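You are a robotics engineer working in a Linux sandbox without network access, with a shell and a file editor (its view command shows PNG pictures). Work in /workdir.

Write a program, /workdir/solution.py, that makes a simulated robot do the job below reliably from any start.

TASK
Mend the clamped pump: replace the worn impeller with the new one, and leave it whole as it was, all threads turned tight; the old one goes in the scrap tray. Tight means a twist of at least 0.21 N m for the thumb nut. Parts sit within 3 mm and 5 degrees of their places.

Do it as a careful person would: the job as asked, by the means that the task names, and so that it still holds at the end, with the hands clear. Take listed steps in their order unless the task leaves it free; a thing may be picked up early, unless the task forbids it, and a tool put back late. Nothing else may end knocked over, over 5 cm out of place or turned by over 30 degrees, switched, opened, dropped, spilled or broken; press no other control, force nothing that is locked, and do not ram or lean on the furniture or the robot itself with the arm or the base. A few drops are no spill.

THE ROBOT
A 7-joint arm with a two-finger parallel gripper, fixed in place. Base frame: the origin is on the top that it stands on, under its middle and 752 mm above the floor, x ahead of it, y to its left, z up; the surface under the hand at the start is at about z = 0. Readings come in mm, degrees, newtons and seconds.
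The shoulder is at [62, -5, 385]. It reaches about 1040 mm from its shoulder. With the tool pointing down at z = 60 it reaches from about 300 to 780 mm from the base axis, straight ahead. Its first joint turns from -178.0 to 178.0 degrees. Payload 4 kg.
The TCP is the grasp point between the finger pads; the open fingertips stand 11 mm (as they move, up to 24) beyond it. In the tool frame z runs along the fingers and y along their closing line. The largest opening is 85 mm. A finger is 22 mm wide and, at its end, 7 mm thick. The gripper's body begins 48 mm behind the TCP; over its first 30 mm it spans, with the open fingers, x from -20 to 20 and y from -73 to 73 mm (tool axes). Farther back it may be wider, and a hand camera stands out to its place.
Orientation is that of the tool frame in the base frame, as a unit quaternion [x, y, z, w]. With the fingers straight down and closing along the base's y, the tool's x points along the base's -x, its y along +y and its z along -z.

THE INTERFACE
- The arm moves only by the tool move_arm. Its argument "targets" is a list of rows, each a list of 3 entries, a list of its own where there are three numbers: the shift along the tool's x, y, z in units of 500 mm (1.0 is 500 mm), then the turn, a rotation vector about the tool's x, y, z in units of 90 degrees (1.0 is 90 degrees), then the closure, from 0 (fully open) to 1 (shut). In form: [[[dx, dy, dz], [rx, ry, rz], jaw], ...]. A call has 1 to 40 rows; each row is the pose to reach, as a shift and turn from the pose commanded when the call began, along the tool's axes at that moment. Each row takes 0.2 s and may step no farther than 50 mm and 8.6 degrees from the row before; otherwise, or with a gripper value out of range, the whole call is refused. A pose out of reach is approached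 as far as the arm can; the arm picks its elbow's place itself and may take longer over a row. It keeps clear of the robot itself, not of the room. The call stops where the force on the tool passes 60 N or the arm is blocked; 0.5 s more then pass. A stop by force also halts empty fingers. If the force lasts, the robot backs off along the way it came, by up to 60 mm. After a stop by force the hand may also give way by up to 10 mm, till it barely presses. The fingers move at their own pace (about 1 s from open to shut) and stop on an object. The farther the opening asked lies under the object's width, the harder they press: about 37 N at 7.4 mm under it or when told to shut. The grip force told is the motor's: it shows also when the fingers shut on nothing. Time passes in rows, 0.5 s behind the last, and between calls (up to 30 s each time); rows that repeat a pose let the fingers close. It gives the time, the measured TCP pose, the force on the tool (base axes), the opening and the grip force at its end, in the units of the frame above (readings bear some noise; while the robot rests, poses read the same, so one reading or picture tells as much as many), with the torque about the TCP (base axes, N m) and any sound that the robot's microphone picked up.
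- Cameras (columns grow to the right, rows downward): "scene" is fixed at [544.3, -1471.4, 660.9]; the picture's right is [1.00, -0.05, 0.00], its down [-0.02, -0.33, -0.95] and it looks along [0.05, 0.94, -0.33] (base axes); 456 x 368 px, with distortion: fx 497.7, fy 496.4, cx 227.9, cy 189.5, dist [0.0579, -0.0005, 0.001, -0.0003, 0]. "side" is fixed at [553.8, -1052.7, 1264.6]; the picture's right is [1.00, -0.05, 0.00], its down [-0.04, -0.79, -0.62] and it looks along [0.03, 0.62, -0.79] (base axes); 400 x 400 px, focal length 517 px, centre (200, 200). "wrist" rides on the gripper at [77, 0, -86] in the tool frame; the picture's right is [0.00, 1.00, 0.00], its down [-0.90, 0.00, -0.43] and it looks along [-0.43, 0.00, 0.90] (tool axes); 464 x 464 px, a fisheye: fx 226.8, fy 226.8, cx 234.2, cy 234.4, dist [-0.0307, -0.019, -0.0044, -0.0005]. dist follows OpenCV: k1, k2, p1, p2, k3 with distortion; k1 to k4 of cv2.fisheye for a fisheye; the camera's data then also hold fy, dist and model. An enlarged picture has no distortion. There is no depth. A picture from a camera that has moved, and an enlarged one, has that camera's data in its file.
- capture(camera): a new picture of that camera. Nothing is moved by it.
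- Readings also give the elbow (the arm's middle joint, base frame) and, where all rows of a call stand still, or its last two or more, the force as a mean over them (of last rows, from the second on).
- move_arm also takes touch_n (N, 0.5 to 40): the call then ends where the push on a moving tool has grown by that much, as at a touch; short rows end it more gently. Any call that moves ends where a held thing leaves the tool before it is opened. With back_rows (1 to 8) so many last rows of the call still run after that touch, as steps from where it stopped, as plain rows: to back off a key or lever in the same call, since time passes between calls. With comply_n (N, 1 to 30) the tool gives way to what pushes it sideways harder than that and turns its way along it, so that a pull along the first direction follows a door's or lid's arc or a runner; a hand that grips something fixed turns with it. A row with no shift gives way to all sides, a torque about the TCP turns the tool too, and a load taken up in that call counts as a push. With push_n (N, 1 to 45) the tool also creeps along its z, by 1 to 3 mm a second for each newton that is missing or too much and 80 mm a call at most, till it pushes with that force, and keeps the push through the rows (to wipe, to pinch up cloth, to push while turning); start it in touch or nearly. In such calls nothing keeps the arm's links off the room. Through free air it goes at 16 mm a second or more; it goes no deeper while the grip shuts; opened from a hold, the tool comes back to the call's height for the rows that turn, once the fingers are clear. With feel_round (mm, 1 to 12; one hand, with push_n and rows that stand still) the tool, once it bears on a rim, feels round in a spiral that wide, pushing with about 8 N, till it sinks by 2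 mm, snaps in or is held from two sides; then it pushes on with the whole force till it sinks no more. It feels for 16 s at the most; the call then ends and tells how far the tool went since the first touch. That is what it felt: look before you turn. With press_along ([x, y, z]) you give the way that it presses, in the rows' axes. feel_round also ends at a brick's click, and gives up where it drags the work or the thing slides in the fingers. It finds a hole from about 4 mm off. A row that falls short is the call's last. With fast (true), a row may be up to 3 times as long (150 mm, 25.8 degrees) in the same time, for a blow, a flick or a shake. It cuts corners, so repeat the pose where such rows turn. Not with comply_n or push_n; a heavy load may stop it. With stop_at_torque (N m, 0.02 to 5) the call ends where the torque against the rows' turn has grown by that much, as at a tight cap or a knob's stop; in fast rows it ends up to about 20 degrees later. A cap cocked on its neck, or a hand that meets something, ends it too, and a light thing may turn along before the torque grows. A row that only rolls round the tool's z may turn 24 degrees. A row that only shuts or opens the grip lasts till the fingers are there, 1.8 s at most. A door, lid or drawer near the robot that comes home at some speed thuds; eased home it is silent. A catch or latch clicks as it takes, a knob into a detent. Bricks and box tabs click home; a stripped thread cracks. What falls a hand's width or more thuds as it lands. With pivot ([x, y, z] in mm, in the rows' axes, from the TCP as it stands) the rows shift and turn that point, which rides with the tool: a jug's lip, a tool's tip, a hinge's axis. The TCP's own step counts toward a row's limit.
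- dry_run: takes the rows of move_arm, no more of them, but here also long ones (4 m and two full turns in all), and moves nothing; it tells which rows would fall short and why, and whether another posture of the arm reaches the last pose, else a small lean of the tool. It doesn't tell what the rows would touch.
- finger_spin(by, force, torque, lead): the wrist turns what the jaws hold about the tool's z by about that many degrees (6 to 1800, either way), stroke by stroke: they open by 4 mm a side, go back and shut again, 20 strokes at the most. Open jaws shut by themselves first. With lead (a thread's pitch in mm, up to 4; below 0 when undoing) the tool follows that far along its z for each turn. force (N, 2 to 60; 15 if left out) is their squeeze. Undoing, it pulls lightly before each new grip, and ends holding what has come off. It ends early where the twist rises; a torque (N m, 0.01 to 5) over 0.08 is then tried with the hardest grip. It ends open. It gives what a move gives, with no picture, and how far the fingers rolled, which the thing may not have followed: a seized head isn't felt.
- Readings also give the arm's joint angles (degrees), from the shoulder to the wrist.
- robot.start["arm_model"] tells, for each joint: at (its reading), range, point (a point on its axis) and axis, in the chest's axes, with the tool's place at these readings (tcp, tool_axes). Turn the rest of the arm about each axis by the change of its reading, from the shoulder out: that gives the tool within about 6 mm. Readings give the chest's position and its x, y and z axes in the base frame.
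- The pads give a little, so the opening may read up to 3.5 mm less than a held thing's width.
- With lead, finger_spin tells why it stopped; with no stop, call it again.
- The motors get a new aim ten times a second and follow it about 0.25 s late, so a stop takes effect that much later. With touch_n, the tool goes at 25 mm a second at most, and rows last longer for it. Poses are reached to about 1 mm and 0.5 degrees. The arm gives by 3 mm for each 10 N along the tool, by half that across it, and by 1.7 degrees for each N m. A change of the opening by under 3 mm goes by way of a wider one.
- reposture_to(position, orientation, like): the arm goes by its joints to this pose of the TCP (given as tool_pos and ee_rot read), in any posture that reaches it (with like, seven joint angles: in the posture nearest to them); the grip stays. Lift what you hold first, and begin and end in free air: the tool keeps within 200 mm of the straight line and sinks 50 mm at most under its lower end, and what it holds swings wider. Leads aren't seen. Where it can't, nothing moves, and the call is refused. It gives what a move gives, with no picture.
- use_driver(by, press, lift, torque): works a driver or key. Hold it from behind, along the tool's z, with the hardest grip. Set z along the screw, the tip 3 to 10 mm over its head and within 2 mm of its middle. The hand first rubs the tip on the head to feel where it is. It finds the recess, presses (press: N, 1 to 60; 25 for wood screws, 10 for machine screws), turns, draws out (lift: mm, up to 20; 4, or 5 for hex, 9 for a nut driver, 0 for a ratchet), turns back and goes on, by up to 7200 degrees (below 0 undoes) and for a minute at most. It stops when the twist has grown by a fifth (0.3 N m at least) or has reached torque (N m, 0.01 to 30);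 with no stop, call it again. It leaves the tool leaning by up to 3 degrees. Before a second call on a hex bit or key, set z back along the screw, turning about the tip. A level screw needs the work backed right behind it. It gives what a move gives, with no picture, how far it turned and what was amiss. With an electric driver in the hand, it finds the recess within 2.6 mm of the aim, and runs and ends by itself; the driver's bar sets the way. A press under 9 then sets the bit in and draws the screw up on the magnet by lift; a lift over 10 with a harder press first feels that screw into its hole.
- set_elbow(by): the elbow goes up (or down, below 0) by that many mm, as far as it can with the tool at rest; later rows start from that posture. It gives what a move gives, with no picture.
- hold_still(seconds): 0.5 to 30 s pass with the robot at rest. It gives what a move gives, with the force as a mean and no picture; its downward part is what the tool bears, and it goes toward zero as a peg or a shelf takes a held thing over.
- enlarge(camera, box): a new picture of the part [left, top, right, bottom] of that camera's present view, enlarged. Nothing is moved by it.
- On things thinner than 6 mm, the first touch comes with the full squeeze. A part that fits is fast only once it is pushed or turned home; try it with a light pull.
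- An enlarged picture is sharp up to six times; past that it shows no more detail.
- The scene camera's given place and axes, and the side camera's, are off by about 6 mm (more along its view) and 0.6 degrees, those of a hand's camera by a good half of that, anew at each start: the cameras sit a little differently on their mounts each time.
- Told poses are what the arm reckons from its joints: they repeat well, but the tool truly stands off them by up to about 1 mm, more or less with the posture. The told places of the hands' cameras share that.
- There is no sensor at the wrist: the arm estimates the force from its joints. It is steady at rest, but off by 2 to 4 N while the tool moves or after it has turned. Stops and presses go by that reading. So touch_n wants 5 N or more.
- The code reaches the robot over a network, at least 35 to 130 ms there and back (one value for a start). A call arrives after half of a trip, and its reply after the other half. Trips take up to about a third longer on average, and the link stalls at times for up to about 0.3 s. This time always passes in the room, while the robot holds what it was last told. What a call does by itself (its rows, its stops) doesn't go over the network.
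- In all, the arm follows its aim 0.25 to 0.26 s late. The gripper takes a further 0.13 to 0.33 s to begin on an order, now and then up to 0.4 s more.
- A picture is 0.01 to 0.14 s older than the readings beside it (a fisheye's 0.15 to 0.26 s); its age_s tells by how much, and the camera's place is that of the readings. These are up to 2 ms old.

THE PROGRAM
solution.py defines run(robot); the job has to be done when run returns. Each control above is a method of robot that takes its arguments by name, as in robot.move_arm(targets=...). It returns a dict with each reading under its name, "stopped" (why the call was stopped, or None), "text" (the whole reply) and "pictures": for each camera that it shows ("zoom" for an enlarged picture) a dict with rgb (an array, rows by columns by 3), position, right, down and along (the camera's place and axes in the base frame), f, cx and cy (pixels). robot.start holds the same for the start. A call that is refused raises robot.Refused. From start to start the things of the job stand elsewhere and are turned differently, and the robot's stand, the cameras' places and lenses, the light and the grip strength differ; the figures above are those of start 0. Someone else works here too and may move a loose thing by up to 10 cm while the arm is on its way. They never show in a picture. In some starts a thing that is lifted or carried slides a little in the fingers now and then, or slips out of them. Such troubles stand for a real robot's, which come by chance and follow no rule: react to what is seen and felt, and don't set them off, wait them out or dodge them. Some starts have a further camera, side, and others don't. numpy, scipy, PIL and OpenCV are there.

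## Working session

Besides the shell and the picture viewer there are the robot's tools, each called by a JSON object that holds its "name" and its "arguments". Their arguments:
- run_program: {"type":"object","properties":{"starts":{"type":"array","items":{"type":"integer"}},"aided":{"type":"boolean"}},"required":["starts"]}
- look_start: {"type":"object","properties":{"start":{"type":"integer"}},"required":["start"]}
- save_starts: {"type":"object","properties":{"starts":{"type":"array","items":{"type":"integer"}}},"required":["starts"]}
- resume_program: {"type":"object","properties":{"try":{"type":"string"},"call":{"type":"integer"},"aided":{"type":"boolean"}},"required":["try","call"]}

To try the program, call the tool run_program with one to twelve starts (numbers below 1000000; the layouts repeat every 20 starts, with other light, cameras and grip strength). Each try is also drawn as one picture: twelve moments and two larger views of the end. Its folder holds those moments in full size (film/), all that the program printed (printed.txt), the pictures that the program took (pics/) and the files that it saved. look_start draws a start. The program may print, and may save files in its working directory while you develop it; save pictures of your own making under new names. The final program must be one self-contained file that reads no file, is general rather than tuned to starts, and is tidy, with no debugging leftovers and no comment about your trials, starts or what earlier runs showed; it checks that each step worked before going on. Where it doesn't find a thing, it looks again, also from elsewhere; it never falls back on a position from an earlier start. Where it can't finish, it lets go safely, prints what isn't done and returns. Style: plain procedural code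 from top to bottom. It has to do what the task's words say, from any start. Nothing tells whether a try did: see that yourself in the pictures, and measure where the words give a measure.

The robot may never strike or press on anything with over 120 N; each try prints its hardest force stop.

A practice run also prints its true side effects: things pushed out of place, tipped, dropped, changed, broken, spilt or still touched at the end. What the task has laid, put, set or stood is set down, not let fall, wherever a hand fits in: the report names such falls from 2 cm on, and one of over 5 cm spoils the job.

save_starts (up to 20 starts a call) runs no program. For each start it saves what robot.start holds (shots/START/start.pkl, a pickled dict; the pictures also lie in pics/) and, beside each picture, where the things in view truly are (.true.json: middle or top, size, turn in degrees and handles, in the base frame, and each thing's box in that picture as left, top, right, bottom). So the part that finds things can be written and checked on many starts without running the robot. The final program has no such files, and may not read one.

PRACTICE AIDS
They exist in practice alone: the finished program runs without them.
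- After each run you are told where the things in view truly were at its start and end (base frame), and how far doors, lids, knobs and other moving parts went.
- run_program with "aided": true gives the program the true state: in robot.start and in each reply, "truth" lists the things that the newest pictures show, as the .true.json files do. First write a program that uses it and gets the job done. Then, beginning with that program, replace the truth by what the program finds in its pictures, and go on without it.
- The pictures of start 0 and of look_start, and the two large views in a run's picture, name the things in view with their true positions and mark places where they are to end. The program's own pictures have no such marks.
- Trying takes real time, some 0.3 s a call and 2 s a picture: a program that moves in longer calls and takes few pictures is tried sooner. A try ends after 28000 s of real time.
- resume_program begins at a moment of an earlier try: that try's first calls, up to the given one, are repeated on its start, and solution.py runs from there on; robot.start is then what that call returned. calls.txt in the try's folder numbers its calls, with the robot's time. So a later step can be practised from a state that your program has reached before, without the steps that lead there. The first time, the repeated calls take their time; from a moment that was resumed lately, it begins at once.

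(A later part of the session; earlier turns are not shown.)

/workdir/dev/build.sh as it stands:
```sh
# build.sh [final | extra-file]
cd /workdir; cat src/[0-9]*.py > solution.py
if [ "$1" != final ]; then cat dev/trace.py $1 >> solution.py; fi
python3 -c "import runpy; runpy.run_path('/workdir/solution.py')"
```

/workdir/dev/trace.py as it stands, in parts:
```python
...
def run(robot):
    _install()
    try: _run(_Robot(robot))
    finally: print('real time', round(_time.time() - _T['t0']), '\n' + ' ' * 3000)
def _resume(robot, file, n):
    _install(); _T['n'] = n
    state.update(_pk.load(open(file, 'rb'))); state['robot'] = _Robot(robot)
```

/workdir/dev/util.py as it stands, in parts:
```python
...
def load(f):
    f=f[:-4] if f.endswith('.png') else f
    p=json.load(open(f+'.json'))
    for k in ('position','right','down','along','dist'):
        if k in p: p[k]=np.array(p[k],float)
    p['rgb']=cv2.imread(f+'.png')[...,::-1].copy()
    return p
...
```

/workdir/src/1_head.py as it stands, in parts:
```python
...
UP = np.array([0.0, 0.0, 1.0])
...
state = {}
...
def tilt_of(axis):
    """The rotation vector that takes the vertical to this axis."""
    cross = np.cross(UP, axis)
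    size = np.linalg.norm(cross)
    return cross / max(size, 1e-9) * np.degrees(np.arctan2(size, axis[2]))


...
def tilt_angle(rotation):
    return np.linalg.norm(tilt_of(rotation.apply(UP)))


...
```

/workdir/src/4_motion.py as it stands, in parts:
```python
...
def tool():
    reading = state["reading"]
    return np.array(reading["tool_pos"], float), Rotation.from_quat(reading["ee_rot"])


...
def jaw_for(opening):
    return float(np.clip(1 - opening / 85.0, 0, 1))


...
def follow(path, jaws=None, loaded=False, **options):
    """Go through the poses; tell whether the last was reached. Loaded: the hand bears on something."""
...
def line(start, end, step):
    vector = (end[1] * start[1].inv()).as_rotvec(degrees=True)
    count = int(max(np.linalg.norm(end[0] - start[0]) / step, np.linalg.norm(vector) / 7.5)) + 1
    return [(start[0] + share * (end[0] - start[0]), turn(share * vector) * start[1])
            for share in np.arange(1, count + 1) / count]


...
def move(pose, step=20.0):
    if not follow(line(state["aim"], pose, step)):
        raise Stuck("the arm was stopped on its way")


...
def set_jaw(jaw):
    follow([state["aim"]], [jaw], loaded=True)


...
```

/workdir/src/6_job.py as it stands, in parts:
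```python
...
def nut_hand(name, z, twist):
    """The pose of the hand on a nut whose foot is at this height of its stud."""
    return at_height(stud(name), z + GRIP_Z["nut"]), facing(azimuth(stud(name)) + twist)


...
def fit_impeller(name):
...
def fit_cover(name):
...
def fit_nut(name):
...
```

```bash
cd /workdir; grep -v '^   #' runs/008_start1/printed.txt | cut -c1-220 | head -150
```

```text
> find_pump () #0 t=0.0 real=0
  . refine pic2 cover (([482.7 -182.5 169.1] <u 134.9 t0.2,0.2>) 0.73)
= sight_pump () -> ([482.7 -182.5 172.0] <u 134.9 t0.0,0.0>)
  . refine pic7 cover (([485.2 -180.4 170.8] <u 134.9 t-0.4,-0.2>) 0.76)
  . refine pic11 cover (([482.6 -180.6 170.5] <u 134.9 t-0.0,-0.6>) 0.73)
  . refine pic15 cover (([485.2 -179.3 170.6] <u 134.9 t-0.3,-0.2>) 0.75)
  . refine pic19 cover (([486.1 -182.1 170.4] <u 134.9 t0.0,0.3>) 0.73)
= calibrate ((pic7 pic11 pic15 pic19) ([482.7 -182.5 172.0] <u 134.9 t0.0,0.0>)) -> True
= mount [ 3.01  0.01 -1.43 -0.19 -0.27 -0.23] ([484.2 -181.2 172.0] <u 135.0 t0.0,0.0>)
> look_for (new impeller) #19 t=26.2 real=42
  . refine pic22 impeller (([676.4 -304.0 -0.9] <u -18.2 t-0.0,-0.0>) 0.71)
= fit_upright (pic22 impeller ([671.8 -303.1 0.0] <u 0.0 t0.0,0.0>) 25) -> ([675.7 -303.8 0.0] <u -18.2 t0.0,0.0>)
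= look_for  -> ([675.7 -303.8 0.0] <u -18.2 t0.0,0.0>)
> look_for (tray) #22 t=27.6 real=46
= tray_in (pic30) -> ([288.4 65.4 4.0] <u 135.0 t0.0,0.0>)
= look_for  -> ([288.4 65.4 4.0] <u 135.0 t0.0,0.0>)
> remove_nut (first nut) #30 t=39.0 real=61
> unscrew (first nut) #30 t=39.0 real=61
= lower (([446.0 -143.0 231.0] <d -130.3 t0.0,0.0>) 10) -> 0.10
> draw_off (first nut 227.00) #66 t=145.6 real=215
> park (first nut) #67 t=146.8 real=217
= free_spot (first nut) -> [330.0 -300.0 0.0]
> set_down ([330.0 -300.0 0.0] -48.01) #68 t=152.7 real=227
  . refine pic70 nut (([328.7 -300.1 59.5] <u -137.5 t-0.8,-0.6>) 0.87)
= check_grip () -> True
= grip ([-0.7 0.4 27.2] <d 89.6 t-0.1,0.9>) part ([328.7 -300.1 59.5] <u -137.5 t-0.8,-0.6>) [('thumb nut', [329.0, -298.0, 68.0], -144.0, 1), ('thumb nut', [523.0, -219.0, 212.0], -45.0, 0)]
= lower (([331.1 -300.6 27.2] <d -48.0 t0.7,0.5>) 7) -> 0.18
= set_down  -> True
> remove_nut (second nut) #74 t=161.3 real=241
> unscrew (second nut) #74 t=161.3 real=241
= lower (([522.4 -219.4 231.0] <d -135.4 t0.0,0.0>) 10) -> -0.20
> draw_off (second nut 227.00) #105 t=265.5 real=392
> park (second nut) #106 t=266.7 real=394
= free_spot (second nut) -> [400.0 -370.0 0.0]
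> set_down ([400.0 -370.0 0.0] -47.42) #107 t=272.5 real=403
  . refine pic109 nut (([398.6 -369.9 60.7] <u -131.8 t-0.6,-0.2>) 0.87)
= check_grip () -> True
= grip ([-1.0 0.4 26.6] <d 84.7 t-0.2,0.6>) part ([398.6 -369.9 60.7] <u -131.8 t-0.6,-0.2>) [('thumb nut', [330.0, -298.0, 8.0], -145.0, 0), ('thumb nut', [399.0, -369.0, 69.0], -128.0, 0)]
= lower (([401.1 -370.7 26.6] <d -47.4 t0.5,0.3>) 7) -> 0.04
= set_down  -> True
> remove_cover (cover) #113 t=281.0 real=416
> lift_off (cover ([484.2 -181.2 172.0] <u 135.0 t0.0,0.0>) 44.98) #113 t=281.0 real=416
= lower (([484.2 -181.2 230.0] <d 45.0 t-0.0,-0.0>) 10) -> -0.60
= take_hold (cover ([484.2 -181.2 172.0] <u 135.0 t0.0,0.0>)) -> True
> draw_off (cover 225.00) #121 t=292.4 real=427
> park (cover) #122 t=295.2 real=430
= free_spot (cover) -> [530.0 50.0 0.0]
> set_down ([530.0 50.0 0.0] 6.07) #124 t=300.8 real=436
  . refine pic126 cover (([530.5 49.8 59.6] <u 96.3 t-0.1,-0.1>) 1.00)
= check_grip () -> True
= grip ([-0.7 0.5 58.0] <d -90.1 t-0.3,-0.4>) part ([530.5 49.8 59.6] <u 96.3 t-0.1,-0.1>) [('strainer cover', [530.0, 51.0, 83.0], -84.0, 0)]
= lower (([530.3 50.1 58.0] <d 6.1 t0.4,-0.3>) 7) -> -0.13
= set_down  -> True
> remove_impeller (worn impeller) #130 t=310.0 real=447
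  . refine pic133 impeller (([484.1 -181.3 171.9] <u 135.1 t-0.2,-0.1>) 0.97)
= fit_upright (pic133 impeller ([484.2 -181.2 172.0] <u 135.0 t0.0,0.0>) 5) -> ([484.1 -181.3 172.0] <u 135.1 t0.0,0.0>)
> lift_off (worn impeller ([484.2 -181.2 172.0] <u 135.1 t0.0,0.0>) -23.13) #133 t=313.5 real=451
= lower (([484.2 -181.2 210.5] <d -23.1 t-0.0,0.0>) 10) -> 0.10
= take_hold (worn impeller ([484.2 -181.2 172.0] <u 135.1 t0.0,0.0>)) -> True
> draw_off (worn impeller 200.00) #139 t=321.1 real=457
> scrap (worn impeller) #140 t=322.9 real=459
= tray_is_at (pic143 ([288.4 65.4 4.0] <u 135.0 t0.0,0.0>)) -> True
= lower (([320.9 55.5 42.5] <d 12.0 t-0.0,-0.0>) 7) -> -0.60
> fit_impeller (new impeller) #146 t=336.4 real=477
> pick_up (new impeller) #146 t=336.4 real=477
  . refine pic149 impeller (([675.5 -303.9 -0.2] <u -18.3 t-0.1,0.1>) 0.85)
= fit_upright (pic149 impeller ([675.7 -303.8 0.0] <u -18.2 t0.0,0.0>) 18) -> ([675.5 -303.9 0.0] <u -18.3 t0.0,0.0>)
= lower (([675.5 -303.9 38.5] <d -26.3 t-0.0,0.0>) 10) -> -0.50
= take_hold (new impeller ([675.5 -303.9 0.0] <u -18.3 t0.0,0.0>)) -> True
= pick_up  -> False
> park (new impeller) #153 t=348.1 real=488
= free_spot (new impeller) -> [510.0 -400.0 0.0]
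> set_down ([510.0 -400.0 0.0] -41.63) #154 t=350.4 real=490
  . refine pic156 impeller (([508.8 -399.9 58.7] <u -34.1 t-0.0,0.4>) 0.94)
= check_grip () -> True
= grip ([-0.5 0.2 39.8] <d -7.3 t-0.2,-0.3>) part ([508.8 -399.9 58.7] <u -34.1 t-0.0,0.4>) [('new impeller', [510.0, -399.0, 71.0], -33.0, 0), ('worn impeller', [320.0, 56.0, 16.0], -10.0, 0)]
= lower (([510.2 -400.1 39.8] <d -41.6 t-0.1,-0.4>) 7) -> -0.74
= set_down  -> True
> pick_up (new impeller) #160 t=359.0 real=499
  . refine pic163 impeller (([510.4 -400.8 -0.4] <u -33.8 t-0.1,0.1>) 0.84)
= fit_upright (pic163 impeller ([510.0 -400.0 0.0] <u -34.1 t0.0,0.0>) 18) -> ([510.5 -400.9 0.0] <u -33.8 t0.0,0.0>)
= lower (([510.5 -400.9 38.5] <d -41.7 t-0.0,0.0>) 10) -> -0.40
= take_hold (new impeller ([510.5 -400.9 0.0] <u -33.8 t0.0,0.0>)) -> True
= pick_up  -> False
> park (new impeller) #167 t=367.5 real=508
= free_spot (new impeller) -> [510.0 -400.0 0.0]
> set_down ([510.0 -400.0 0.0] -41.63) #168 t=368.5 real=509
  . refine pic170 impeller (([509.8 -400.0 59.2] <u -33.3 t0.2,0.5>) 0.87)
= check_grip () -> True
= grip ([-0.4 0.7 38.9] <d -8.5 t-0.6,-0.2>) part ([509.8 -400.0 59.2] <u -33.3 t0.2,0.5>) [('new impeller', [510.0, -399.0, 72.0], -34.0, 0), ('worn impeller', [320.0, 56.0, 16.0], -10.0, 0)]
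= lower (([510.4 -399.9 38.9] <d -41.6 t0.3,-0.6>) 7) -> -0.49
= set_down  -> True
> pick_up (new impeller) #174 t=377.4 real=518
  . refine pic177 impeller (([510.6 -400.1 -0.3] <u -33.3 t-0.1,0.1>) 0.84)
= fit_upright (pic177 impeller ([510.0 -400.0 0.0] <u -32.9 t0.0,0.0>) 18) -> ([510.7 -400.2 0.0] <u -33.3 t0.0,0.0>)
= lower (([510.7 -400.2 38.5] <d -41.6 t-0.0,0.0>) 10) -> -0.90
= take_hold (new impeller ([510.7 -400.2 0.0] <u -33.3 t0.0,0.0>)) -> True
= pick_up  -> False
> park (new impeller) #181 t=386.1 real=527
= free_spot (new impeller) -> [510.0 -400.0 0.0]
> set_down ([510.0 -400.0 0.0] -41.63) #182 t=387.2 real=529
  . refine pic184 impeller (([509.1 -400.0 58.9] <u -34.0 t0.1,0.6>) 0.93)
= check_grip () -> True
= grip ([-0.3 0.8 39.9] <d -7.6 t-0.5,-0.0>) part ([509.1 -400.0 58.9] <u -34.0 t0.1,0.6>) [('new impeller', [510.0, -399.0, 72.0], -33.0, 0), ('worn impeller', [320.0, 56.0, 16.0], -10.0, 0)]
= lower (([510.5 -399.8 39.9] <d -41.6 t0.4,-0.4>) 7) -> -1.21
= set_down  -> True
! fit_impeller Stuck the new impeller could not be gripped from above
real time 539 
                                                                                                                                                                                                                            
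Traceback (most recent call last):
  File "solution.py", line 1301, in run
    try: _run(_Robot(robot))
         ~~~~^^^^^^^^^^^^^^^
  File "solution.py", line 1234, in run
    fit_impeller("new impeller")
    ~~~~~~~~~~~~^^^^^^^^^^^^^^^^
  File "solution.py", line 1260, in g
    try: r = f(*a, **k)
             ~^^^^^^^^^
  File "solution.py", line 1171, in fit_impeller
    fetch(name)
    ~~~~~^^^^^^
  File "solution.py", line 1004, in fetch
    raise Stuck(f"the {name} could not be gripped from above")
<run_path>.Stuck: the new impeller could not be gripped from above
```

View /workdir/runs/008_start1/film.png

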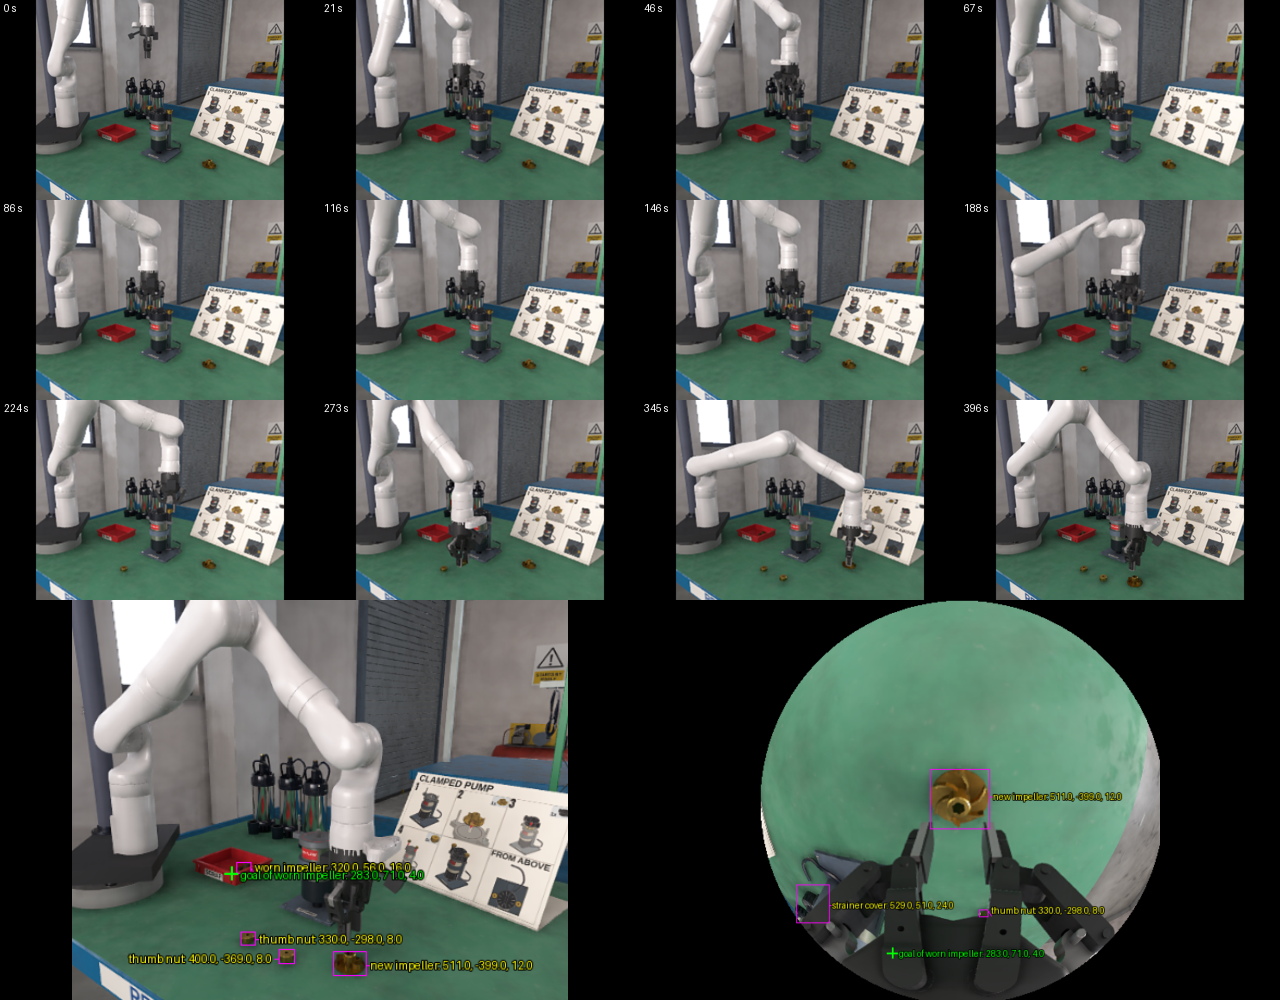

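```bash
cd /workdir; python3 - <<'E'
p='src/1_head.py'; s=open(p).read()
s=s.replace("""    return np.linalg.norm(tilt_of(rotation.apply(UP)))""","""    return np.degrees(np.arccos(np.clip(rotation.apply(UP)[2], -1, 1)))""")
open(p,'w').write(s)
p='dev/trace.py'; s=open(p).read()
s=s.replace("' ' * 3000","' ' * 1500")
open(p,'w').write(s)
E
cat > dev/res.py <<'E'

def run(robot):
    _resume(robot, '/workdir/runs/008_start1/state_146.pkl', 146)
    try:
        fit_impeller("new impeller")
        fit_cover("cover")
        fit_nut("first nut")
    finally: print(' '*2000)
E
bash dev/build.sh dev/res.py; grep -v '^   #' runs/008_start15/printed.txt | cut -c1-200 | sed -n '1,95p'; ls runs/008_start1
```

```text
> find_pump () #0 t=0.0 real=0
  . refine pic6 cover (([591.5 -213.8 166.3] <u 135.5 t0.3,0.2>) 0.72)
= sight_pump () -> ([591.5 -213.8 172.0] <u 135.5 t0.0,0.0>)
  . refine pic10 cover (([590.4 -213.8 166.5] <u 135.5 t0.2,-0.1>) 0.76)
  . refine pic14 cover (([590.2 -215.7 166.7] <u 135.5 t-0.2,0.3>) 0.73)
  . refine pic18 cover (([590.4 -214.3 166.7] <u 135.5 t0.4,0.2>) 0.75)
  . refine pic22 cover (([590.7 -214.8 167.1] <u 135.5 t0.1,-0.3>) 0.74)
= calibrate ((pic10 pic14 pic18 pic22) ([591.5 -213.8 172.0] <u 135.5 t0.0,0.0>)) -> True
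= mount [-0.26  2.6  -4.7   0.22  0.08  0.44] ([590.6 -215.1 172.0] <u 135.1 t0.0,0.0>)
> look_for (new impeller) #22 t=25.9 real=44
  . refine pic25 impeller (([654.9 -497.2 -0.5] <u 7.2 t-0.2,-0.1>) 0.69)
= fit_upright (pic25 impeller ([653.5 -493.2 0.0] <u 0.0 t0.0,0.0>) 25) -> ([654.8 -496.8 0.0] <u 7.2 t0.0,0.0>)
= look_for  -> ([654.8 -496.8 0.0] <u 7.2 t0.0,0.0>)
> look_for (tray) #25 t=27.1 real=49
= tray_in (pic33) -> ([393.1 30.3 4.0] <u 135.0 t0.0,0.0>)
= look_for  -> ([393.1 30.3 4.0] <u 135.0 t0.0,0.0>)
> remove_nut (first nut) #33 t=37.7 real=64
> unscrew (first nut) #33 t=37.7 real=64
= lower (([552.3 -177.0 231.0] <d -129.8 t0.0,0.0>) 10) -> -0.60
> draw_off (first nut 227.00) #67 t=142.7 real=217
> park (first nut) #68 t=143.9 real=219
= free_spot (first nut) -> [420.0 -320.0 0.0]
> set_down ([420.0 -320.0 0.0] -41.63) #69 t=149.7 real=228
  . refine pic71 nut (([420.8 -319.2 59.3] <u -131.8 t0.4,-0.4>) 0.87)
= check_grip () -> True
= grip ([-0.0 -1.3 27.7] <d 90.3 t0.6,0.2>) part ([420.8 -319.2 59.3] <u -131.8 t0.4,-0.4>) [('thumb nut', [420.0, -320.0, 68.0], -142.0, 0), ('thumb nut', [629.0, -254.0, 212.0], -45.0, 0)]
= lower (([419.4 -320.8 27.8] <d -41.6 t-0.3,0.5>) 7) -> -0.55
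= set_down  -> True
> remove_nut (second nut) #75 t=158.1 real=241
> unscrew (second nut) #75 t=158.1 real=241
= lower (([628.9 -253.2 231.0] <d -134.0 t0.0,0.0>) 10) -> -0.30
> draw_off (second nut 227.00) #111 t=264.4 real=391
> park (second nut) #112 t=265.5 real=393
= free_spot (second nut) -> [490.0 -390.0 0.0]
> set_down ([490.0 -390.0 0.0] -42.21) #113 t=271.2 real=402
  . refine pic115 nut (([489.3 -389.6 60.4] <u -128.2 t-0.1,-0.8>) 0.84)
= check_grip () -> True
= grip ([-0.4 -0.8 26.8] <d 85.9 t0.4,0.7>) part ([489.3 -389.6 60.4] <u -128.2 t-0.1,-0.8>) [('thumb nut', [420.0, -321.0, 8.0], -142.0, 0), ('thumb nut', [489.0, -390.0, 68.0], -142.0, 1)]
= lower (([490.2 -390.9 26.8] <d -42.2 t0.2,0.8>) 7) -> 0.07
= set_down  -> True
> remove_cover (cover) #119 t=279.5 real=413
> lift_off (cover ([590.6 -215.1 172.0] <u 135.1 t0.0,0.0>) 45.15) #119 t=279.5 real=413
= lower (([590.6 -215.1 230.0] <d 45.1 t-0.0,-0.0>) 10) -> 0.10
= take_hold (cover ([590.6 -215.1 172.0] <u 135.1 t0.0,0.0>)) -> True
> draw_off (cover 225.00) #128 t=291.3 real=424
> park (cover) #129 t=294.1 real=427
= free_spot (cover) -> [660.0 10.0 0.0]
> set_down ([660.0 10.0 0.0] 0.95) #130 t=297.9 real=433
  . refine pic132 cover (([659.2 10.1 59.8] <u 91.1 t0.1,0.4>) 0.99)
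= check_grip () -> True
= grip ([0.2 -0.6 58.2] <d -90.0 t-0.1,-0.3>) part ([659.2 10.1 59.8] <u 91.1 t0.1,0.4>) [('strainer cover', [659.0, 10.0, 83.0], -89.0, 0)]
= lower (([659.5 9.2 58.2] <d 1.0 t0.1,-0.3>) 7) -> -0.18
= set_down  -> True
> remove_impeller (worn impeller) #136 t=306.4 real=444
  . refine pic139 impeller (([590.7 -215.1 171.5] <u 135.3 t-0.0,0.1>) 0.98)
= fit_upright (pic139 impeller ([590.6 -215.1 172.0] <u 135.1 t0.0,0.0>) 5) -> ([590.7 -215.1 172.0] <u 135.3 t0.0,0.0>)
> lift_off (worn impeller ([590.6 -215.1 172.0] <u 135.3 t0.0,0.0>) -22.07) #139 t=310.1 real=449
= lower (([590.6 -215.1 210.5] <d -22.1 t-0.0,0.0>) 10) -> -0.50
= take_hold (worn impeller ([590.6 -215.1 172.0] <u 135.3 t0.0,0.0>)) -> True
> draw_off (worn impeller 200.00) #143 t=315.5 real=454
> scrap (worn impeller) #144 t=317.2 real=456
= tray_is_at (pic147 ([393.1 30.3 4.0] <u 135.0 t0.0,0.0>)) -> True
= lower (([393.1 30.3 42.5] <d 5.2 t-0.0,-0.0>) 7) -> -0.40
> fit_impeller (new impeller) #150 t=330.1 real=474
> pick_up (new impeller) #150 t=330.1 real=474
  . refine pic153 impeller (([654.1 -496.4 -0.0] <u 8.0 t0.0,0.1>) 0.96)
= fit_upright (pic153 impeller ([654.8 -496.8 0.0] <u 7.2 t0.0,0.0>) 18) -> ([654.2 -496.4 0.0] <u 8.0 t0.0,0.0>)
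= lower (([649.7 -492.7 40.4] <d -39.9 t-9.0,-10.7>) 10) -> 0.05
= take_hold (new impeller ([654.2 -496.4 0.0] <u 8.0 t0.0,0.0>)) -> True
= pick_up  -> False
> park (new impeller) #157 t=342.1 real=484
= free_spot (new impeller) -> [380.0 -220.0 0.0]
> set_down ([380.0 -220.0 0.0] -34.51) #158 t=346.7 real=489
  . refine pic160 impeller (([380.6 -219.4 60.1] <u 13.9 t-0.0,0.1>) 0.70)
= check_grip () -> True
= grip ([-4.6 -0.7 41.3] <d -48.7 t-0.1,-13.9>) part ([380.6 -219.4 60.1] <u 13.9 t-0.0,0.1>) [('new impeller', [381.0, -220.0, 73.0], 133.0, 0), ('worn impeller', [393.0, 31.0, 16.0], -18.0, 0)]
= lower (([375.1 -217.5 41.2] <d -34.5 t-7.8,-11.5>) 7) -> -0.18
= set_down  -> True
> pick_up (new impeller) #164 t=355.1 real=500
  . refine pic167 impeller (([379.8 -220.1 -0.7] <u 13.5 t0.0,0.1>) 0.83)
= fit_upright (pic167 impeller ([380.0 -220.0 0.0] <u 14.4 t0.0,0.0>) 18) -> ([380.2 -220.3 0.0] <u 13.5 t0.0,0.0>)
= lower (([380.2 -220.3 38.5] <d -34.5 t-0.0,0.0>) 10) -> -0.40
= take_hold (new impeller ([380.2 -220.3 0.0] <u 13.5 t0.0,0.0>)) -> True
= pick_up  -> False
> park (new impeller) #171 t=363.2 real=508
= free_spot (new impeller) -> [380.0 -220.0 0.0]
> set_down ([380.0 -220.0 0.0] -34.51) #172 t=364.2 real=510
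  . refine pic174 impeller (([379.2 -218.5 58.1] <u 14.1 t-0.0,0.3>) 0.92)
= check_grip () -> True
= grip ([-2.2 -0.5 39.6] <d -48.4 t-0.2,-0.4>) part ([379.2 -218.5 58.1] <u 14.1 t-0.0,0.3>) [('new impeller', [380.0, -219.0, 71.0], 134.0, 0), ('worn impeller', [393.0, 31.0, 16.0], -18.0, 0)]
= lower (([381.2 -221.6 39.6] <d -34.5 t-0.0,-0.4>) 7) -> -1.13
= set_down  -> True
> pick_up (new impeller) #178 t=372.9 real=521
  . refine pic181 impeller (([381.5 -220.2 -0.5] <u 13.9 t0.0,0.2>) 0.84)
= fit_upright (pic181 impeller ([380.0 -220.0 0.0] <u 14.1 t0.0,0.0>) 18) -> ([381.7 -220.3 0.0] <u 13.9 t0.0,0.0>)
calls.txt
film
film.png
fit_0002.pkl
fit_0007.pkl
fit_0011.pkl
fit_0015.pkl
fit_0019.pkl
fit_0022.pkl
fit_0070.pkl
fit_0109.pkl
fit_0126.pkl
fit_0133.pkl
fit_0149.pkl
fit_0156.pkl
fit_0163.pkl
fit_0170.pkl
fit_0177.pkl
fit_0184.pkl
pics
printed.txt
solution.py
state_0.pkl
state_113.pkl
state_130.pkl
state_146.pkl
state_30.pkl
state_74.pkl
```

{"name": "resume_program", "arguments": {"try": "008_start1", "call": 146, "aided": true}}

```text
start 1: the program ran to its end; ended at 514 s after 77 calls; force stops 0; side effects: none; picture: runs/009_start1/film.png
truly, at the start (base frame, mm): new impeller middle [676.0, -303.0, 12.0], turned -18.0 degrees; strainer cover middle [484.0, -180.0, 196.0], turned -45.0 degrees; thumb nut middle [446.0, -142.0, 212.0], turned -45.0 degrees; thumb nut middle [523.0, -219.0, 212.0], turned -45.0 degrees; scrap tray top [283.0, 71.0, 4.0], turned -45.0 degrees; submersible pump middle [533.0, 277.0, 140.0], turned -41.0 degrees
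truly, at the end (base frame, mm): new impeller middle [485.0, -181.0, 184.0], turned 15.0 degrees; strainer cover middle [485.0, -180.0, 196.0], turned -45.0 degrees; thumb nut middle [446.0, -142.0, 212.0], turned -36.0 degrees; thumb nut middle [400.0, -369.0, 8.0], turned -129.0 degrees; worn impeller middle [320.0, 56.0, 16.0], turned -10.0 degrees; scrap tray top [283.0, 71.0, 4.0], turned -45.0 degrees; scrap tray middle [283.0, 71.0, 18.0], turned -45.0 degrees
.1 -142.7 260.4] <d -176.3 t-0.0,0.3>) F[-3.0 1.9 2.0] Tz-0.26 g38.4/0 q[16, 31, 53, 107, -29, 57, -126] ez743 
   #222 move_a1 t=513.8 ([446.0 -142.7 260.3] <d -176.3 t0.1,0.3>) F[-3.0 1.0 1.6] Tz-0.28 g38.4/0 q[16, 31, 53, 107, -29, 57, -126] ez743 
  . refine pic223 nut (([445.8 -142.8 203.9] <u -0.1 t0.0,0.0>) 0.76)
= fit_upright (pic223 nut ([446.0 -143.0 204.0] <u 0.0 t0.0,0.0>) 6) -> ([445.7 -142.8 204.0] <u -0.1 t0.0,0.0>)
= sits_at (nut ([446.0 -143.0 204.0] <u 0.0 t0.0,0.0>)) -> True
```

```bash
cd /workdir; cut -c1-330 runs/009_start1/printed.txt
```

```text
> fit_impeller (new impeller) #146 t=336.4 real=403
> pick_up (new impeller) #146 t=336.4 real=403
   #147 move_a19 t=340.9 ([674.1 -305.0 94.2] <d -26.3 t0.1,0.1>) F[-1.1 0.1 0.9] Tz0.1 g38.1/0 q[-29, 71, -10, 42, 10, 68, -4] ez523 
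   #148 move_a1 t=341.7 ([673.7 -305.2 95.0] <d -26.3 t-0.1,0.0>) F[-0.5 0.5 -0.2] Tz0.1 g38.1/0 q[-29, 71, -9, 42, 10, 67, -4] ez525 
  . refine pic149 impeller (([675.4 -303.8 -0.2] <u -18.1 t-0.1,0.1>) 0.85)
= fit_upright (pic149 impeller ([675.7 -303.8 0.0] <u -18.2 t0.0,0.0>) 18) -> ([675.5 -303.8 0.0] <u -18.1 t0.0,0.0>)
   #150 move_a2 t=342.9 ([676.2 -304.3 61.8] <d -26.3 t-0.1,0.0>) F[-1.0 -1.6 0.5] Tz0.11 g38.1/0 q[-29, 74, -9, 42, 10, 65, -4] ez504 
   #151 move_a8 t=345.1 ([676.0 -303.8 38.7] <d -26.3 t-0.1,0.0>) F[0.7 -0.2 -0.5] Tz0.06 g38.1/0 q[-30, 76, -11, 42, 12, 63, -5] ez489 
= lower (([675.5 -303.8 38.5] <d -26.3 t-0.0,0.0>) 10) -> 0.20
   #152 move_a1 t=346.5 ([676.0 -303.8 38.4] <d -26.3 t-0.1,0.0>) F[0.8 0.5 -1.0] Tz-0.01 g20.1/40 q[-30, 76, -11, 42, 12, 63, -5] ez488 
= take_hold (new impeller ([675.5 -303.8 0.0] <u -18.1 t0.0,0.0>)) -> True
   #153 move_a4 t=347.9 ([675.3 -303.9 54.1] <d -26.3 t-0.1,0.0>) F[1.4 1.3 -2.4] Tz0.0 g20.1/40 q[-30, 74, -11, 42, 12, 64, -5] ez499 
= pick_up  -> True
> slide_on list5 #153 t=347.9 real=414
   #154 move_a17 t=352.1 ([484.0 -180.0 277.7] <d 6.7 t-0.3,-0.2>) F[-0.1 2.1 -1.1] Tz-0.03 g20.1/40 q[-38, 30, -22, 95, 13, 58, 18] ez752 
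   #155 move_a2 t=353.1 ([484.9 -180.2 238.3] <d 6.7 t-0.2,-0.1>) F[1.2 0.0 -2.6] Tz-0.05 g20.1/40 q[-37, 33, -21, 98, 14, 52, 17] ez739 
   #156 move_a1 t=353.9 ([484.1 -180.4 238.6] <d 6.7 t-0.2,-0.1>) F[1.0 0.7 -1.1] Tz-0.03 g20.1/40 q[-37, 33, -21, 98, 14, 52, 17] ez740 
  . refine pic157 impeller (([482.9 -180.9 200.2] <u 15.0 t-0.3,0.8>) 0.93)
= check_grip () -> True
= grip ([-1.3 0.2 38.4] <d -8.4 t0.0,-0.9>) part ([482.9 -180.9 200.2] <u 15.0 t-0.3,0.8>) [('new impeller', [484.0, -180.0, 213.0], 15.0, 0)]
   #158 move_a1 t=354.9 ([485.1 -180.6 234.4] <d 6.7 t-0.1,-0.9>) F[1.3 0.0 -2.3] Tz-0.07 g20.1/40 q[-37, 33, -21, 98, 14, 50, 17] ez739 
   #159 move_a10 t=357.5 ([484.3 -181.0 209.6] <d 6.7 t0.1,-0.9>) F[-2.2 2.5 9.6] Tz0.1 g20.1/40 q[-37, 35, -20, 100, 15, 47, 16] ez730 
= lower (([484.9 -180.9 210.4] <d 6.7 t0.1,-0.9>) 15) -> -0.81
   #160 move_a1 t=359.3 ([484.3 -181.0 209.6] <d 6.7 t-0.1,-0.9>) F[0.0 1.0 1.5] Tz0.11 g33.9/0 q[-37, 35, -20, 100, 15, 47, 16] ez730 
   #161 move_a5 t=360.9 ([484.4 -180.7 245.2] <d 6.7 t-0.1,-0.9>) F[-0.3 0.2 0.4] Tz0.06 g33.6/0 q[-38, 32, -21, 98, 14, 52, 18] ez743 
   #162 move_a1 t=361.7 ([484.5 -180.7 245.1] <d 6.7 t0.1,-0.9>) F[-0.4 -0.2 0.0] Tz0.04 g33.6/0 q[-38, 32, -21, 98, 14, 52, 18] ez743 
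  . refine pic163 impeller (([484.0 -181.6 171.6] <u 134.9 t-0.2,-0.1>) 0.74)
= fit_upright (pic163 impeller ([484.2 -181.2 172.0] <u 135.1 t0.0,0.0>) 6) -> ([484.1 -181.5 172.0] <u 134.9 t0.0,0.0>)
= sits_at (impeller ([484.2 -181.2 172.0] <u 135.1 t0.0,0.0>)) -> True
> fit_cover (cover) #163 t=361.7 real=431
> pick_up (cover) #163 t=361.7 real=431
   #164 move_a11 t=364.7 ([529.5 50.8 113.7] <d 6.5 t-0.2,-0.2>) F[1.1 -0.3 0.7] Tz0.04 g27.9/0 q[-3, 46, -15, 101, 19, 35, -16] ez678 
   #165 move_a1 t=365.5 ([529.1 50.5 113.4] <d 6.5 t0.0,-0.2>) F[0.7 -0.5 1.4] Tz0.08 g27.9/0 q[-4, 46, -15, 101, 19, 35, -16] ez678 
  . refine pic166 cover (([529.8 49.4 0.0] <u 96.2 t-0.1,-0.1>) 0.99)
= fit_upright (pic166 cover ([530.0 50.0 0.0] <u 96.3 t0.0,0.0>) 18) -> ([529.7 49.5 -0.0] <u 96.2 t0.0,0.0>)
   #167 move_a2 t=366.8 ([528.8 49.2 80.2] <d 6.4 t0.0,0.0>) F[0.4 -1.4 1.7] Tz0.12 g27.6/0 q[-3, 50, -13, 101, 20, 31, -16] ez657 
   #168 move_a8 t=369.0 ([529.8 50.3 58.1] <d 6.5 t0.0,0.0>) F[-0.2 0.7 -0.9] Tz-0.06 g27.6/0 q[-2, 52, -12, 101, 20, 29, -17] ez643 
= lower (([529.7 49.5 58.0] <d 6.2 t-0.0,-0.0>) 10) -> 0.10
   #169 move_a1 t=370.4 ([529.7 50.2 57.9] <d 6.0 t0.0,0.0>) F[-2.0 1.1 -0.5] Tz-0.05 g9.9/40 q[-2, 52, -12, 101, 20, 28, -17] ez643 
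= take_hold (cover ([529.7 49.5 -0.0] <u 96.2 t0.0,0.0>)) -> True
   #170 move_a4 t=371.9 ([529.9 49.4 72.9] <d 5.8 t0.0,0.0>) F[-0.2 0.9 -3.4] Tz-0.19 g9.9/39 q[-2, 51, -12, 101, 19, 30, -17] ez653 
= pick_up  -> True
> slide_on list5 #170 t=371.9 real=440
   #171 move_a17 t=375.9 ([484.4 -181.5 297.6] <d 44.7 t0.2,0.1>) F[-0.7 1.9 -2.3] Tz-0.15 g9.9/40 q[-45, 31, -34, 92, 18, 63, 52] ez748 
   #172 move_a1 t=376.7 ([484.0 -180.8 281.1] <d 44.8 t0.2,0.2>) F[-1.1 2.4 -0.3] Tz-0.06 g9.9/40 q[-45, 32, -33, 94, 19, 60, 51] ez744 
   #173 move_a1 t=377.5 ([483.9 -180.7 281.3] <d 44.7 t0.2,0.1>) F[-1.6 3.6 -1.2] Tz-0.04 g9.9/40 q[-45, 32, -33, 94, 19, 61, 51] ez744 
  . refine pic174 cover (([483.7 -180.8 223.6] <u 134.7 t0.0,0.0>) 1.00)
= check_grip () -> True
= grip ([-0.3 0.1 57.7] <d -90.1 t-0.2,-0.1>) part ([483.7 -180.8 223.6] <u 134.7 t0.0,0.0>) [('strainer cover', [484.0, -180.0, 247.0], -45.0, 0)]
   #175 move_a1 t=378.4 ([484.4 -180.8 276.3] <d 44.7 t0.3,0.1>) F[-2.8 2.1 -1.9] Tz-0.03 g9.9/40 q[-44, 32, -33, 94, 19, 60, 51] ez743 
   #176 move_a18 t=382.6 ([484.8 -180.9 229.8] <d 45.2 t-0.0,0.1>) F[-1.8 2.2 10.8] Tz-0.34 g9.9/40 q[-43, 36, -30, 98, 22, 53, 49] ez728 
= lower (([484.4 -181.0 229.7] <d 44.9 t0.2,0.1>) 15) -> 0.08
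   #177 move_a1 t=384.3 ([484.7 -180.6 229.7] <d 45.2 t0.1,0.1>) F[-0.1 2.1 -0.5] Tz-0.1 g24.0/0 q[-43, 36, -30, 98, 22, 53, 49] ez728 
   #178 move_a4 t=385.7 ([484.9 -180.8 259.9] <d 45.2 t0.0,0.0>) F[0.4 0.0 0.4] Tz-0.09 g24.0/0 q[-44, 33, -32, 95, 20, 57, 51] ez738 
   #179 move_a1 t=386.5 ([484.8 -180.8 259.4] <d 45.2 t0.1,0.1>) F[1.3 0.5 0.7] Tz-0.06 g24.0/0 q[-44, 33, -32, 95, 20, 57, 50] ez738 
  . refine pic180 cover (([484.5 -181.2 171.7] <u 75.2 t-0.1,-0.1>) 0.79)
= fit_upright (pic180 cover ([484.2 -181.2 172.0] <u 135.0 t0.0,0.0>) 6) -> ([484.6 -181.0 172.0] <u 75.2 t0.0,0.0>)
= sits_at (cover ([484.2 -181.2 172.0] <u 135.0 t0.0,0.0>)) -> True
> fit_nut (first nut) #180 t=386.5 real=460
> pick_up (first nut) #180 t=386.5 real=460
   #181 move_a18 t=391.0 ([329.9 -300.1 82.2] <d -48.1 t0.1,-0.0>) F[2.6 -0.2 -0.1] Tz-0.19 g45.9/0 q[-50, 44, -3, 115, 5, 21, -5] ez686 
   #182 move_a1 t=391.8 ([330.2 -300.4 82.5] <d -48.0 t0.0,0.0>) F[1.4 0.2 -0.1] Tz-0.16 g45.9/0 q[-50, 44, -3, 115, 5, 21, -5] ez686 
  . refine pic183 nut (([329.8 -299.1 -0.0] <u -139.0 t0.0,0.1>) 0.81)
= fit_upright (pic183 nut ([330.0 -300.0 0.0] <u -137.5 t0.0,0.0>) 18) -> ([329.8 -299.1 0.0] <u -139.0 t0.0,0.0>)
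   #184 move_a2 t=393.0 ([329.9 -298.8 48.7] <d -48.0 t0.0,0.1>) F[0.7 1.1 0.2] Tz-0.03 g45.9/0 q[-50, 49, -2, 115, 5, 16, -5] ez661 
   #185 move_a8 t=395.2 ([329.8 -299.0 26.8] <d -48.0 t0.0,0.1>) F[2.1 -2.1 -0.6] Tz-0.05 g45.9/0 q[-49, 52, -2, 115, 5, 13, -5] ez642 
= lower (([329.8 -299.1 27.0] <d -48.0 t-0.0,0.0>) 10) -> -0.20
   #186 move_a1 t=396.6 ([329.8 -298.9 26.8] <d -48.0 t0.0,0.1>) F[1.4 -1.5 -0.4] Tz-0.04 g27.6/40 q[-49, 52, -2, 115, 5, 13, -5] ez642 
= take_hold (first nut ([329.8 -299.1 0.0] <u -139.0 t0.0,0.0>)) -> True
   #187 move_a4 t=398.0 ([329.8 -299.1 41.6] <d -48.0 t0.0,0.1>) F[0.4 -0.6 -2.4] Tz-0.08 g27.6/40 q[-50, 50, -2, 115, 5, 15, -5] ez655 
= pick_up  -> True
> slide_on list5 #187 t=398.0 real=472
   #188 move_a27 t=404.0 ([445.2 -142.6 267.1] <d 89.7 t-0.2,-0.2>) F[-0.6 0.0 0.1] Tz-0.04 g27.6/40 q[-52, 30, -45, 105, 26, 56, 85] ez751 
   #189 move_a1 t=404.8 ([445.0 -142.6 250.4] <d 89.7 t-0.2,-0.1>) F[-0.2 -0.9 1.2] Tz-0.07 g27.6/39 q[-50, 32, -44, 106, 27, 53, 84] ez746 
   #190 move_a1 t=405.7 ([445.2 -142.9 250.9] <d 89.7 t-0.2,-0.2>) F[-0.6 -0.8 1.2] Tz-0.07 g27.6/39 q[-51, 32, -44, 106, 27, 53, 84] ez746 
  . refine pic191 nut (([444.8 -143.8 224.0] <u -1.3 t0.4,-0.2>) 0.84)
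= check_grip () -> True
= grip ([-0.8 -0.5 26.9] <d 91.0 t0.1,0.6>) part ([444.8 -143.8 224.0] <u -1.3 t0.4,-0.2>) [('thumb nut', [445.0, -143.0, 232.0], -7.0, 0), ('thumb nut', [400.0, -369.0, 8.0], -129.0, 0)]
   #192 move_a1 t=406.6 ([446.5 -142.3 245.9] <d 89.7 t-0.6,0.0>) F[0.4 1.2 0.6] Tz-0.1 g27.6/40 q[-50, 32, -43, 106, 28, 53, 83] ez744 
   #193 move_a5 t=408.6 ([446.2 -142.5 236.5] <d 89.7 t-0.6,-0.1>) F[0.8 -0.8 0.6] Tz0.13 g27.6/40 q[-49, 33, -42, 107, 29, 51, 82] ez741 stopped in row 5: touch
= lower (([446.5 -141.9 236.9] <d 89.7 t-0.6,-0.1>) 10) -> -0.42
   #194 move_a29 t=415.0 ([446.1 -142.7 236.0] <d -130.2 t0.5,-0.5>) F[-2.8 -1.2 3.4] Tz-0.16 g27.6/40 q[-9, 26, 17, 108, -11, 47, -98] ez762 
   #195 move_a12 t=419.4 ([446.8 -143.3 236.2] <d 89.8 t0.1,-0.2>) F[-0.7 -2.0 0.1] Tz-0.06 g38.4/0 q[-65, 56, -81, 106, 58, 74, 56] ez627 
   #196 move_a12 t=423.8 ([446.5 -141.8 236.0] <d -130.6 t-0.1,-0.0>) F[-2.0 0.3 -8.2] Tz-0.21 g27.6/40 q[27, 49, 80, 110, -52, 70, -59] ez657 
   #197 move_a1 t=424.7 ([446.5 -141.9 236.0] <d -130.5 t-0.1,-0.0>) F[-2.9 2.8 1.0] Tz-0.22 g27.6/40 q[27, 49, 80, 110, -52, 70, -59] ez657 
   #198 move_a12 t=429.5 ([446.5 -142.6 235.9] <d 89.8 t-0.1,0.1>) F[-1.7 -0.8 -0.6] Tz-0.02 g38.4/0 q[-65, 57, -83, 106, 59, 76, 55] ez620 
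   #199 move_a12 t=433.8 ([446.1 -142.2 235.7] <d -130.5 t-0.1,-0.0>) F[-2.1 0.5 -4.6] Tz-0.17 g27.6/40 q[27, 48, 80, 110, -52, 69, -59] ez660 
   #200 move_a1 t=434.6 ([446.1 -142.2 235.7] <d -130.4 t-0.1,-0.0>) F[-2.8 2.8 0.9] Tz-0.18 g27.6/39 q[27, 48, 79, 110, -52, 69, -59] ez661 
   #201 move_a12 t=438.6 ([446.1 -143.0 235.4] <d 89.8 t0.2,-0.1>) F[-0.2 -1.7 -2.1] Tz-0.08 g38.4/0 q[-65, 58, -84, 106, 60, 77, 54] ez611 
   #202 move_a12 t=442.9 ([446.3 -141.8 235.3] <d -130.5 t-0.1,-0.0>) F[-0.1 2.2 -5.0] Tz-0.27 g27.6/40 q[26, 47, 78, 110, -51, 68, -60] ez667 
   #203 move_a1 t=443.7 ([446.3 -141.9 235.3] <d -130.5 t-0.1,-0.0>) F[-1.9 3.8 1.9] Tz-0.25 g27.6/40 q[26, 47, 78, 110, -51, 68, -60] ez667 
   #204 move_a12 t=447.7 ([446.3 -143.0 234.1] <d 89.7 t0.2,0.1>) F[-1.3 -3.0 -0.3] Tz-0.06 g38.7/0 q[-65, 60, -85, 106, 61, 78, 53] ez603 
   #205 move_a12 t=452.1 ([446.2 -142.1 233.8] <d -130.5 t-0.1,-0.3>) F[-1.2 0.4 -7.4] Tz-0.08 g27.6/39 q[26, 46, 76, 110, -49, 66, -61] ez675 
   #206 move_a1 t=453.0 ([446.2 -142.1 233.8] <d -130.5 t-0.1,-0.3>) F[-2.5 2.8 0.7] Tz-0.09 g27.6/40 q[26, 46, 76, 110, -49, 66, -61] ez675 
   #207 move_a12 t=457.0 ([446.0 -143.4 234.3] <d 89.4 t-0.2,0.0>) F[0.1 -1.5 -1.7] Tz-0.12 g38.4/0 q[-65, 61, -87, 106, 62, 79, 52] ez597 
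   #208 move_a12 t=461.2 ([446.7 -141.6 234.2] <d -130.2 t-0.0,-0.3>) F[-0.4 1.5 -5.5] Tz-0.16 g27.6/40 q[25, 44, 74, 110, -48, 65, -62] ez681 
   #209 move_a1 t=462.1 ([446.7 -141.6 234.2] <d -130.2 t-0.1,-0.3>) F[-1.1 2.3 1.0] Tz-0.18 g27.6/39 q[25, 44, 74, 110, -48, 65, -62] ez681 
   #210 move_a12 t=466.1 ([446.3 -142.4 233.3] <d 89.7 t0.2,0.1>) F[-0.6 -1.0 -0.5] Tz-0.05 g38.4/0 q[-65, 62, -88, 106, 63, 81, 51] ez587 
   #211 move_a12 t=470.4 ([446.6 -141.9 233.2] <d -130.6 t-0.1,-0.2>) F[-1.3 2.7 -4.7] Tz-0.12 g27.6/40 q[25, 44, 72, 110, -47, 64, -64] ez685 
   #212 move_a1 t=471.2 ([446.6 -141.9 233.2] <d -130.5 t-0.2,-0.2>) F[-1.5 4.3 0.8] Tz-0.09 g27.6/39 q[25, 44, 72, 110, -47, 64, -64] ez686 
   #213 move_a12 t=475.2 ([445.9 -143.1 232.8] <d 89.8 t0.1,-0.1>) F[0.1 -0.2 0.1] Tz-0.04 g38.7/0 q[-65, 63, -89, 106, 64, 82, 50] ez580 
   #214 move_a12 t=479.5 ([446.5 -141.8 232.3] <d -130.5 t-0.3,-0.1>) F[0.2 -1.8 -6.0] Tz-0.11 g27.6/40 q[24, 43, 71, 110, -46, 62, -65] ez690 
   #215 move_a1 t=480.3 ([446.5 -141.8 232.3] <d -130.5 t-0.3,-0.1>) F[0.2 0.6 3.0] Tz-0.15 g27.6/40 q[24, 43, 71, 110, -46, 62, -65] ez690 
   #216 move_a12 t=484.5 ([445.3 -143.2 232.3] <d 89.6 t-0.1,-0.1>) F[-0.2 -1.9 -0.5] Tz-0.01 g38.4/0 q[-64, 50, -74, 107, 54, 67, 60] ez658 
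   #217 move_a12 t=488.7 ([446.6 -141.7 231.8] <d -130.5 t-0.1,-0.3>) F[-1.4 1.7 -5.4] Tz-0.07 g27.6/39 q[28, 55, 87, 110, -58, 76, -54] ez621 
   #218 move_a1 t=489.6 ([446.6 -141.7 231.8] <d -130.5 t-0.1,-0.3>) F[-1.6 3.2 0.5] Tz-0.06 g27.6/40 q[28, 55, 87, 110, -58, 76, -54] ez622 
   #219 move_a7 t=492.5 ([445.8 -143.2 232.2] <d -20.0 t-0.2,0.3>) F[2.3 -2.3 -2.2] Tz0.04 g38.4/0 q[-16, 26, 6, 108, -3, 46, 4] ez761 
   #220 finger0 t=511.3 ([446.5 -142.1 229.9] <d -176.3 t-0.0,0.3>) F[-3.0 1.1 1.5] Tz-0.34 g41.7/0 q[14, 34, 51, 109, -32, 53, -124] ez732 fingers rolled: 185.0 | strokes: 3 | stopped: the twist at the wrist rose to the torque asked for
   #221 move_a3 t=513.0 ([446.1 -142.7 260.4] <d -176.3 t-0.0,0.3>) F[-3.0 1.9 2.0] Tz-0.26 g38.4/0 q[16, 31, 53, 107, -29, 57, -126] ez743 
   #222 move_a1 t=513.8 ([446.0 -142.7 260.3] <d -176.3 t0.1,0.3>) F[-3.0 1.0 1.6] Tz-0.28 g38.4/0 q[16, 31, 53, 107, -29, 57, -126] ez743 
  . refine pic223 nut (([445.8 -142.8 203.9] <u -0.1 t0.0,0.0>) 0.76)
= fit_upright (pic223 nut ([446.0 -143.0 204.0] <u 0.0 t0.0,0.0>) 6) -> ([445.7 -142.8 204.0] <u -0.1 t0.0,0.0>)
= sits_at (nut ([446.0 -143.0 204.0] <u 0.0 t0.0,0.0>)) -> True
                                                                                                                                                                                                                                                                                                                                          
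```

```bash
cd /workdir; tail -5 runs/009_start1/calls.txt | cut -c1-200; ls runs/009_start1; python3 -c "
import pickle,sys
p=pickle.load(open('runs/009_start1/fit_0223.pkl','rb')); print(p[5])"
```

```text
219 492.5 s move_arm
220 511.3 s finger_spin
221 513.0 s move_arm
222 513.8 s move_arm
223 513.9 s enlarge
calls.txt
film
film.png
fit_0149.pkl
fit_0157.pkl
fit_0163.pkl
fit_0166.pkl
fit_0174.pkl
fit_0180.pkl
fit_0183.pkl
fit_0191.pkl
fit_0223.pkl
pics
printed.txt
solution.py
state_146.pkl
state_163.pkl
state_180.pkl
[{'name': 'new impeller', 'centre': [485.0, -181.0, 184.0], 'size': [56.0, 55.0, 24.0], 'yaw': 15.0, 'tilt': 0, 'foot_top_z': [172.0, 196.0]}, {'name': 'strainer cover', 'centre': [485.0, -180.0, 196.0], 'size': [127.0, 86.0, 47.0], 'yaw': -45.0, 'tilt': 0, 'foot_top_z': [172.0, 219.0]}, {'name': 'thumb nut', 'centre': [446.0, -142.0, 212.0], 'size': [28.0, 28.0, 16.0], 'yaw': -36.0, 'tilt': 0, 'foot_top_z': [204.0, 220.0]}, {'name': 'thumb nut', 'centre': [400.0, -369.0, 8.0], 'size': [28.0, 28.0, 16.0], 'yaw': -129.0, 'tilt': 0, 'foot_top_z': [0.0, 16.0]}, {'name': 'scrap tray', 'top': [283.0, 71.0, 4.0], 'size': [148.0, 118.0], 'yaw': -45.0}, {'name': 'scrap tray', 'centre': [283.0, 71.0, 18.0], 'size': [160.0, 130.0, 35.0], 'yaw': -45.0, 'tilt': 0, 'foot_top_z': [0.0, 35.0]}]
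```

```bash
cd /workdir; cat > dev/res.py <<'E'

def run(robot):
    _resume(robot, '/workdir/runs/009_start1/state_180.pkl', 219)
    state['reading']=robot.start; state['aim']=tool(); state['jaw']=jaw_for(38.7)
    def yaw():
        r=robot.capture(camera='wrist')
        return [(t['yaw'],t['centre']) for t in r['truth'] if t['name']=='thumb nut' and t['centre'][2]>100]
    try:
        name='first nut'
        move(nut_hand(name,204.3,90))
        set_jaw(1.0)
        print('YAW',yaw())
        a=90
        for step in [20]*6+[8]*6+[4]*22:
            a-=step
            if a<-100:
                set_jaw(jaw_for(39)); a+=150; move(nut_hand(name,204.0,a+step)); set_jaw(1.0)
            follow(line(state['aim'],nut_hand(name,204.0,a),10),loaded=True)
            print('YAW',a,yaw())
    finally: print(' '*2000)
E
bash dev/build.sh dev/res.py
```

```text
(no output)
```

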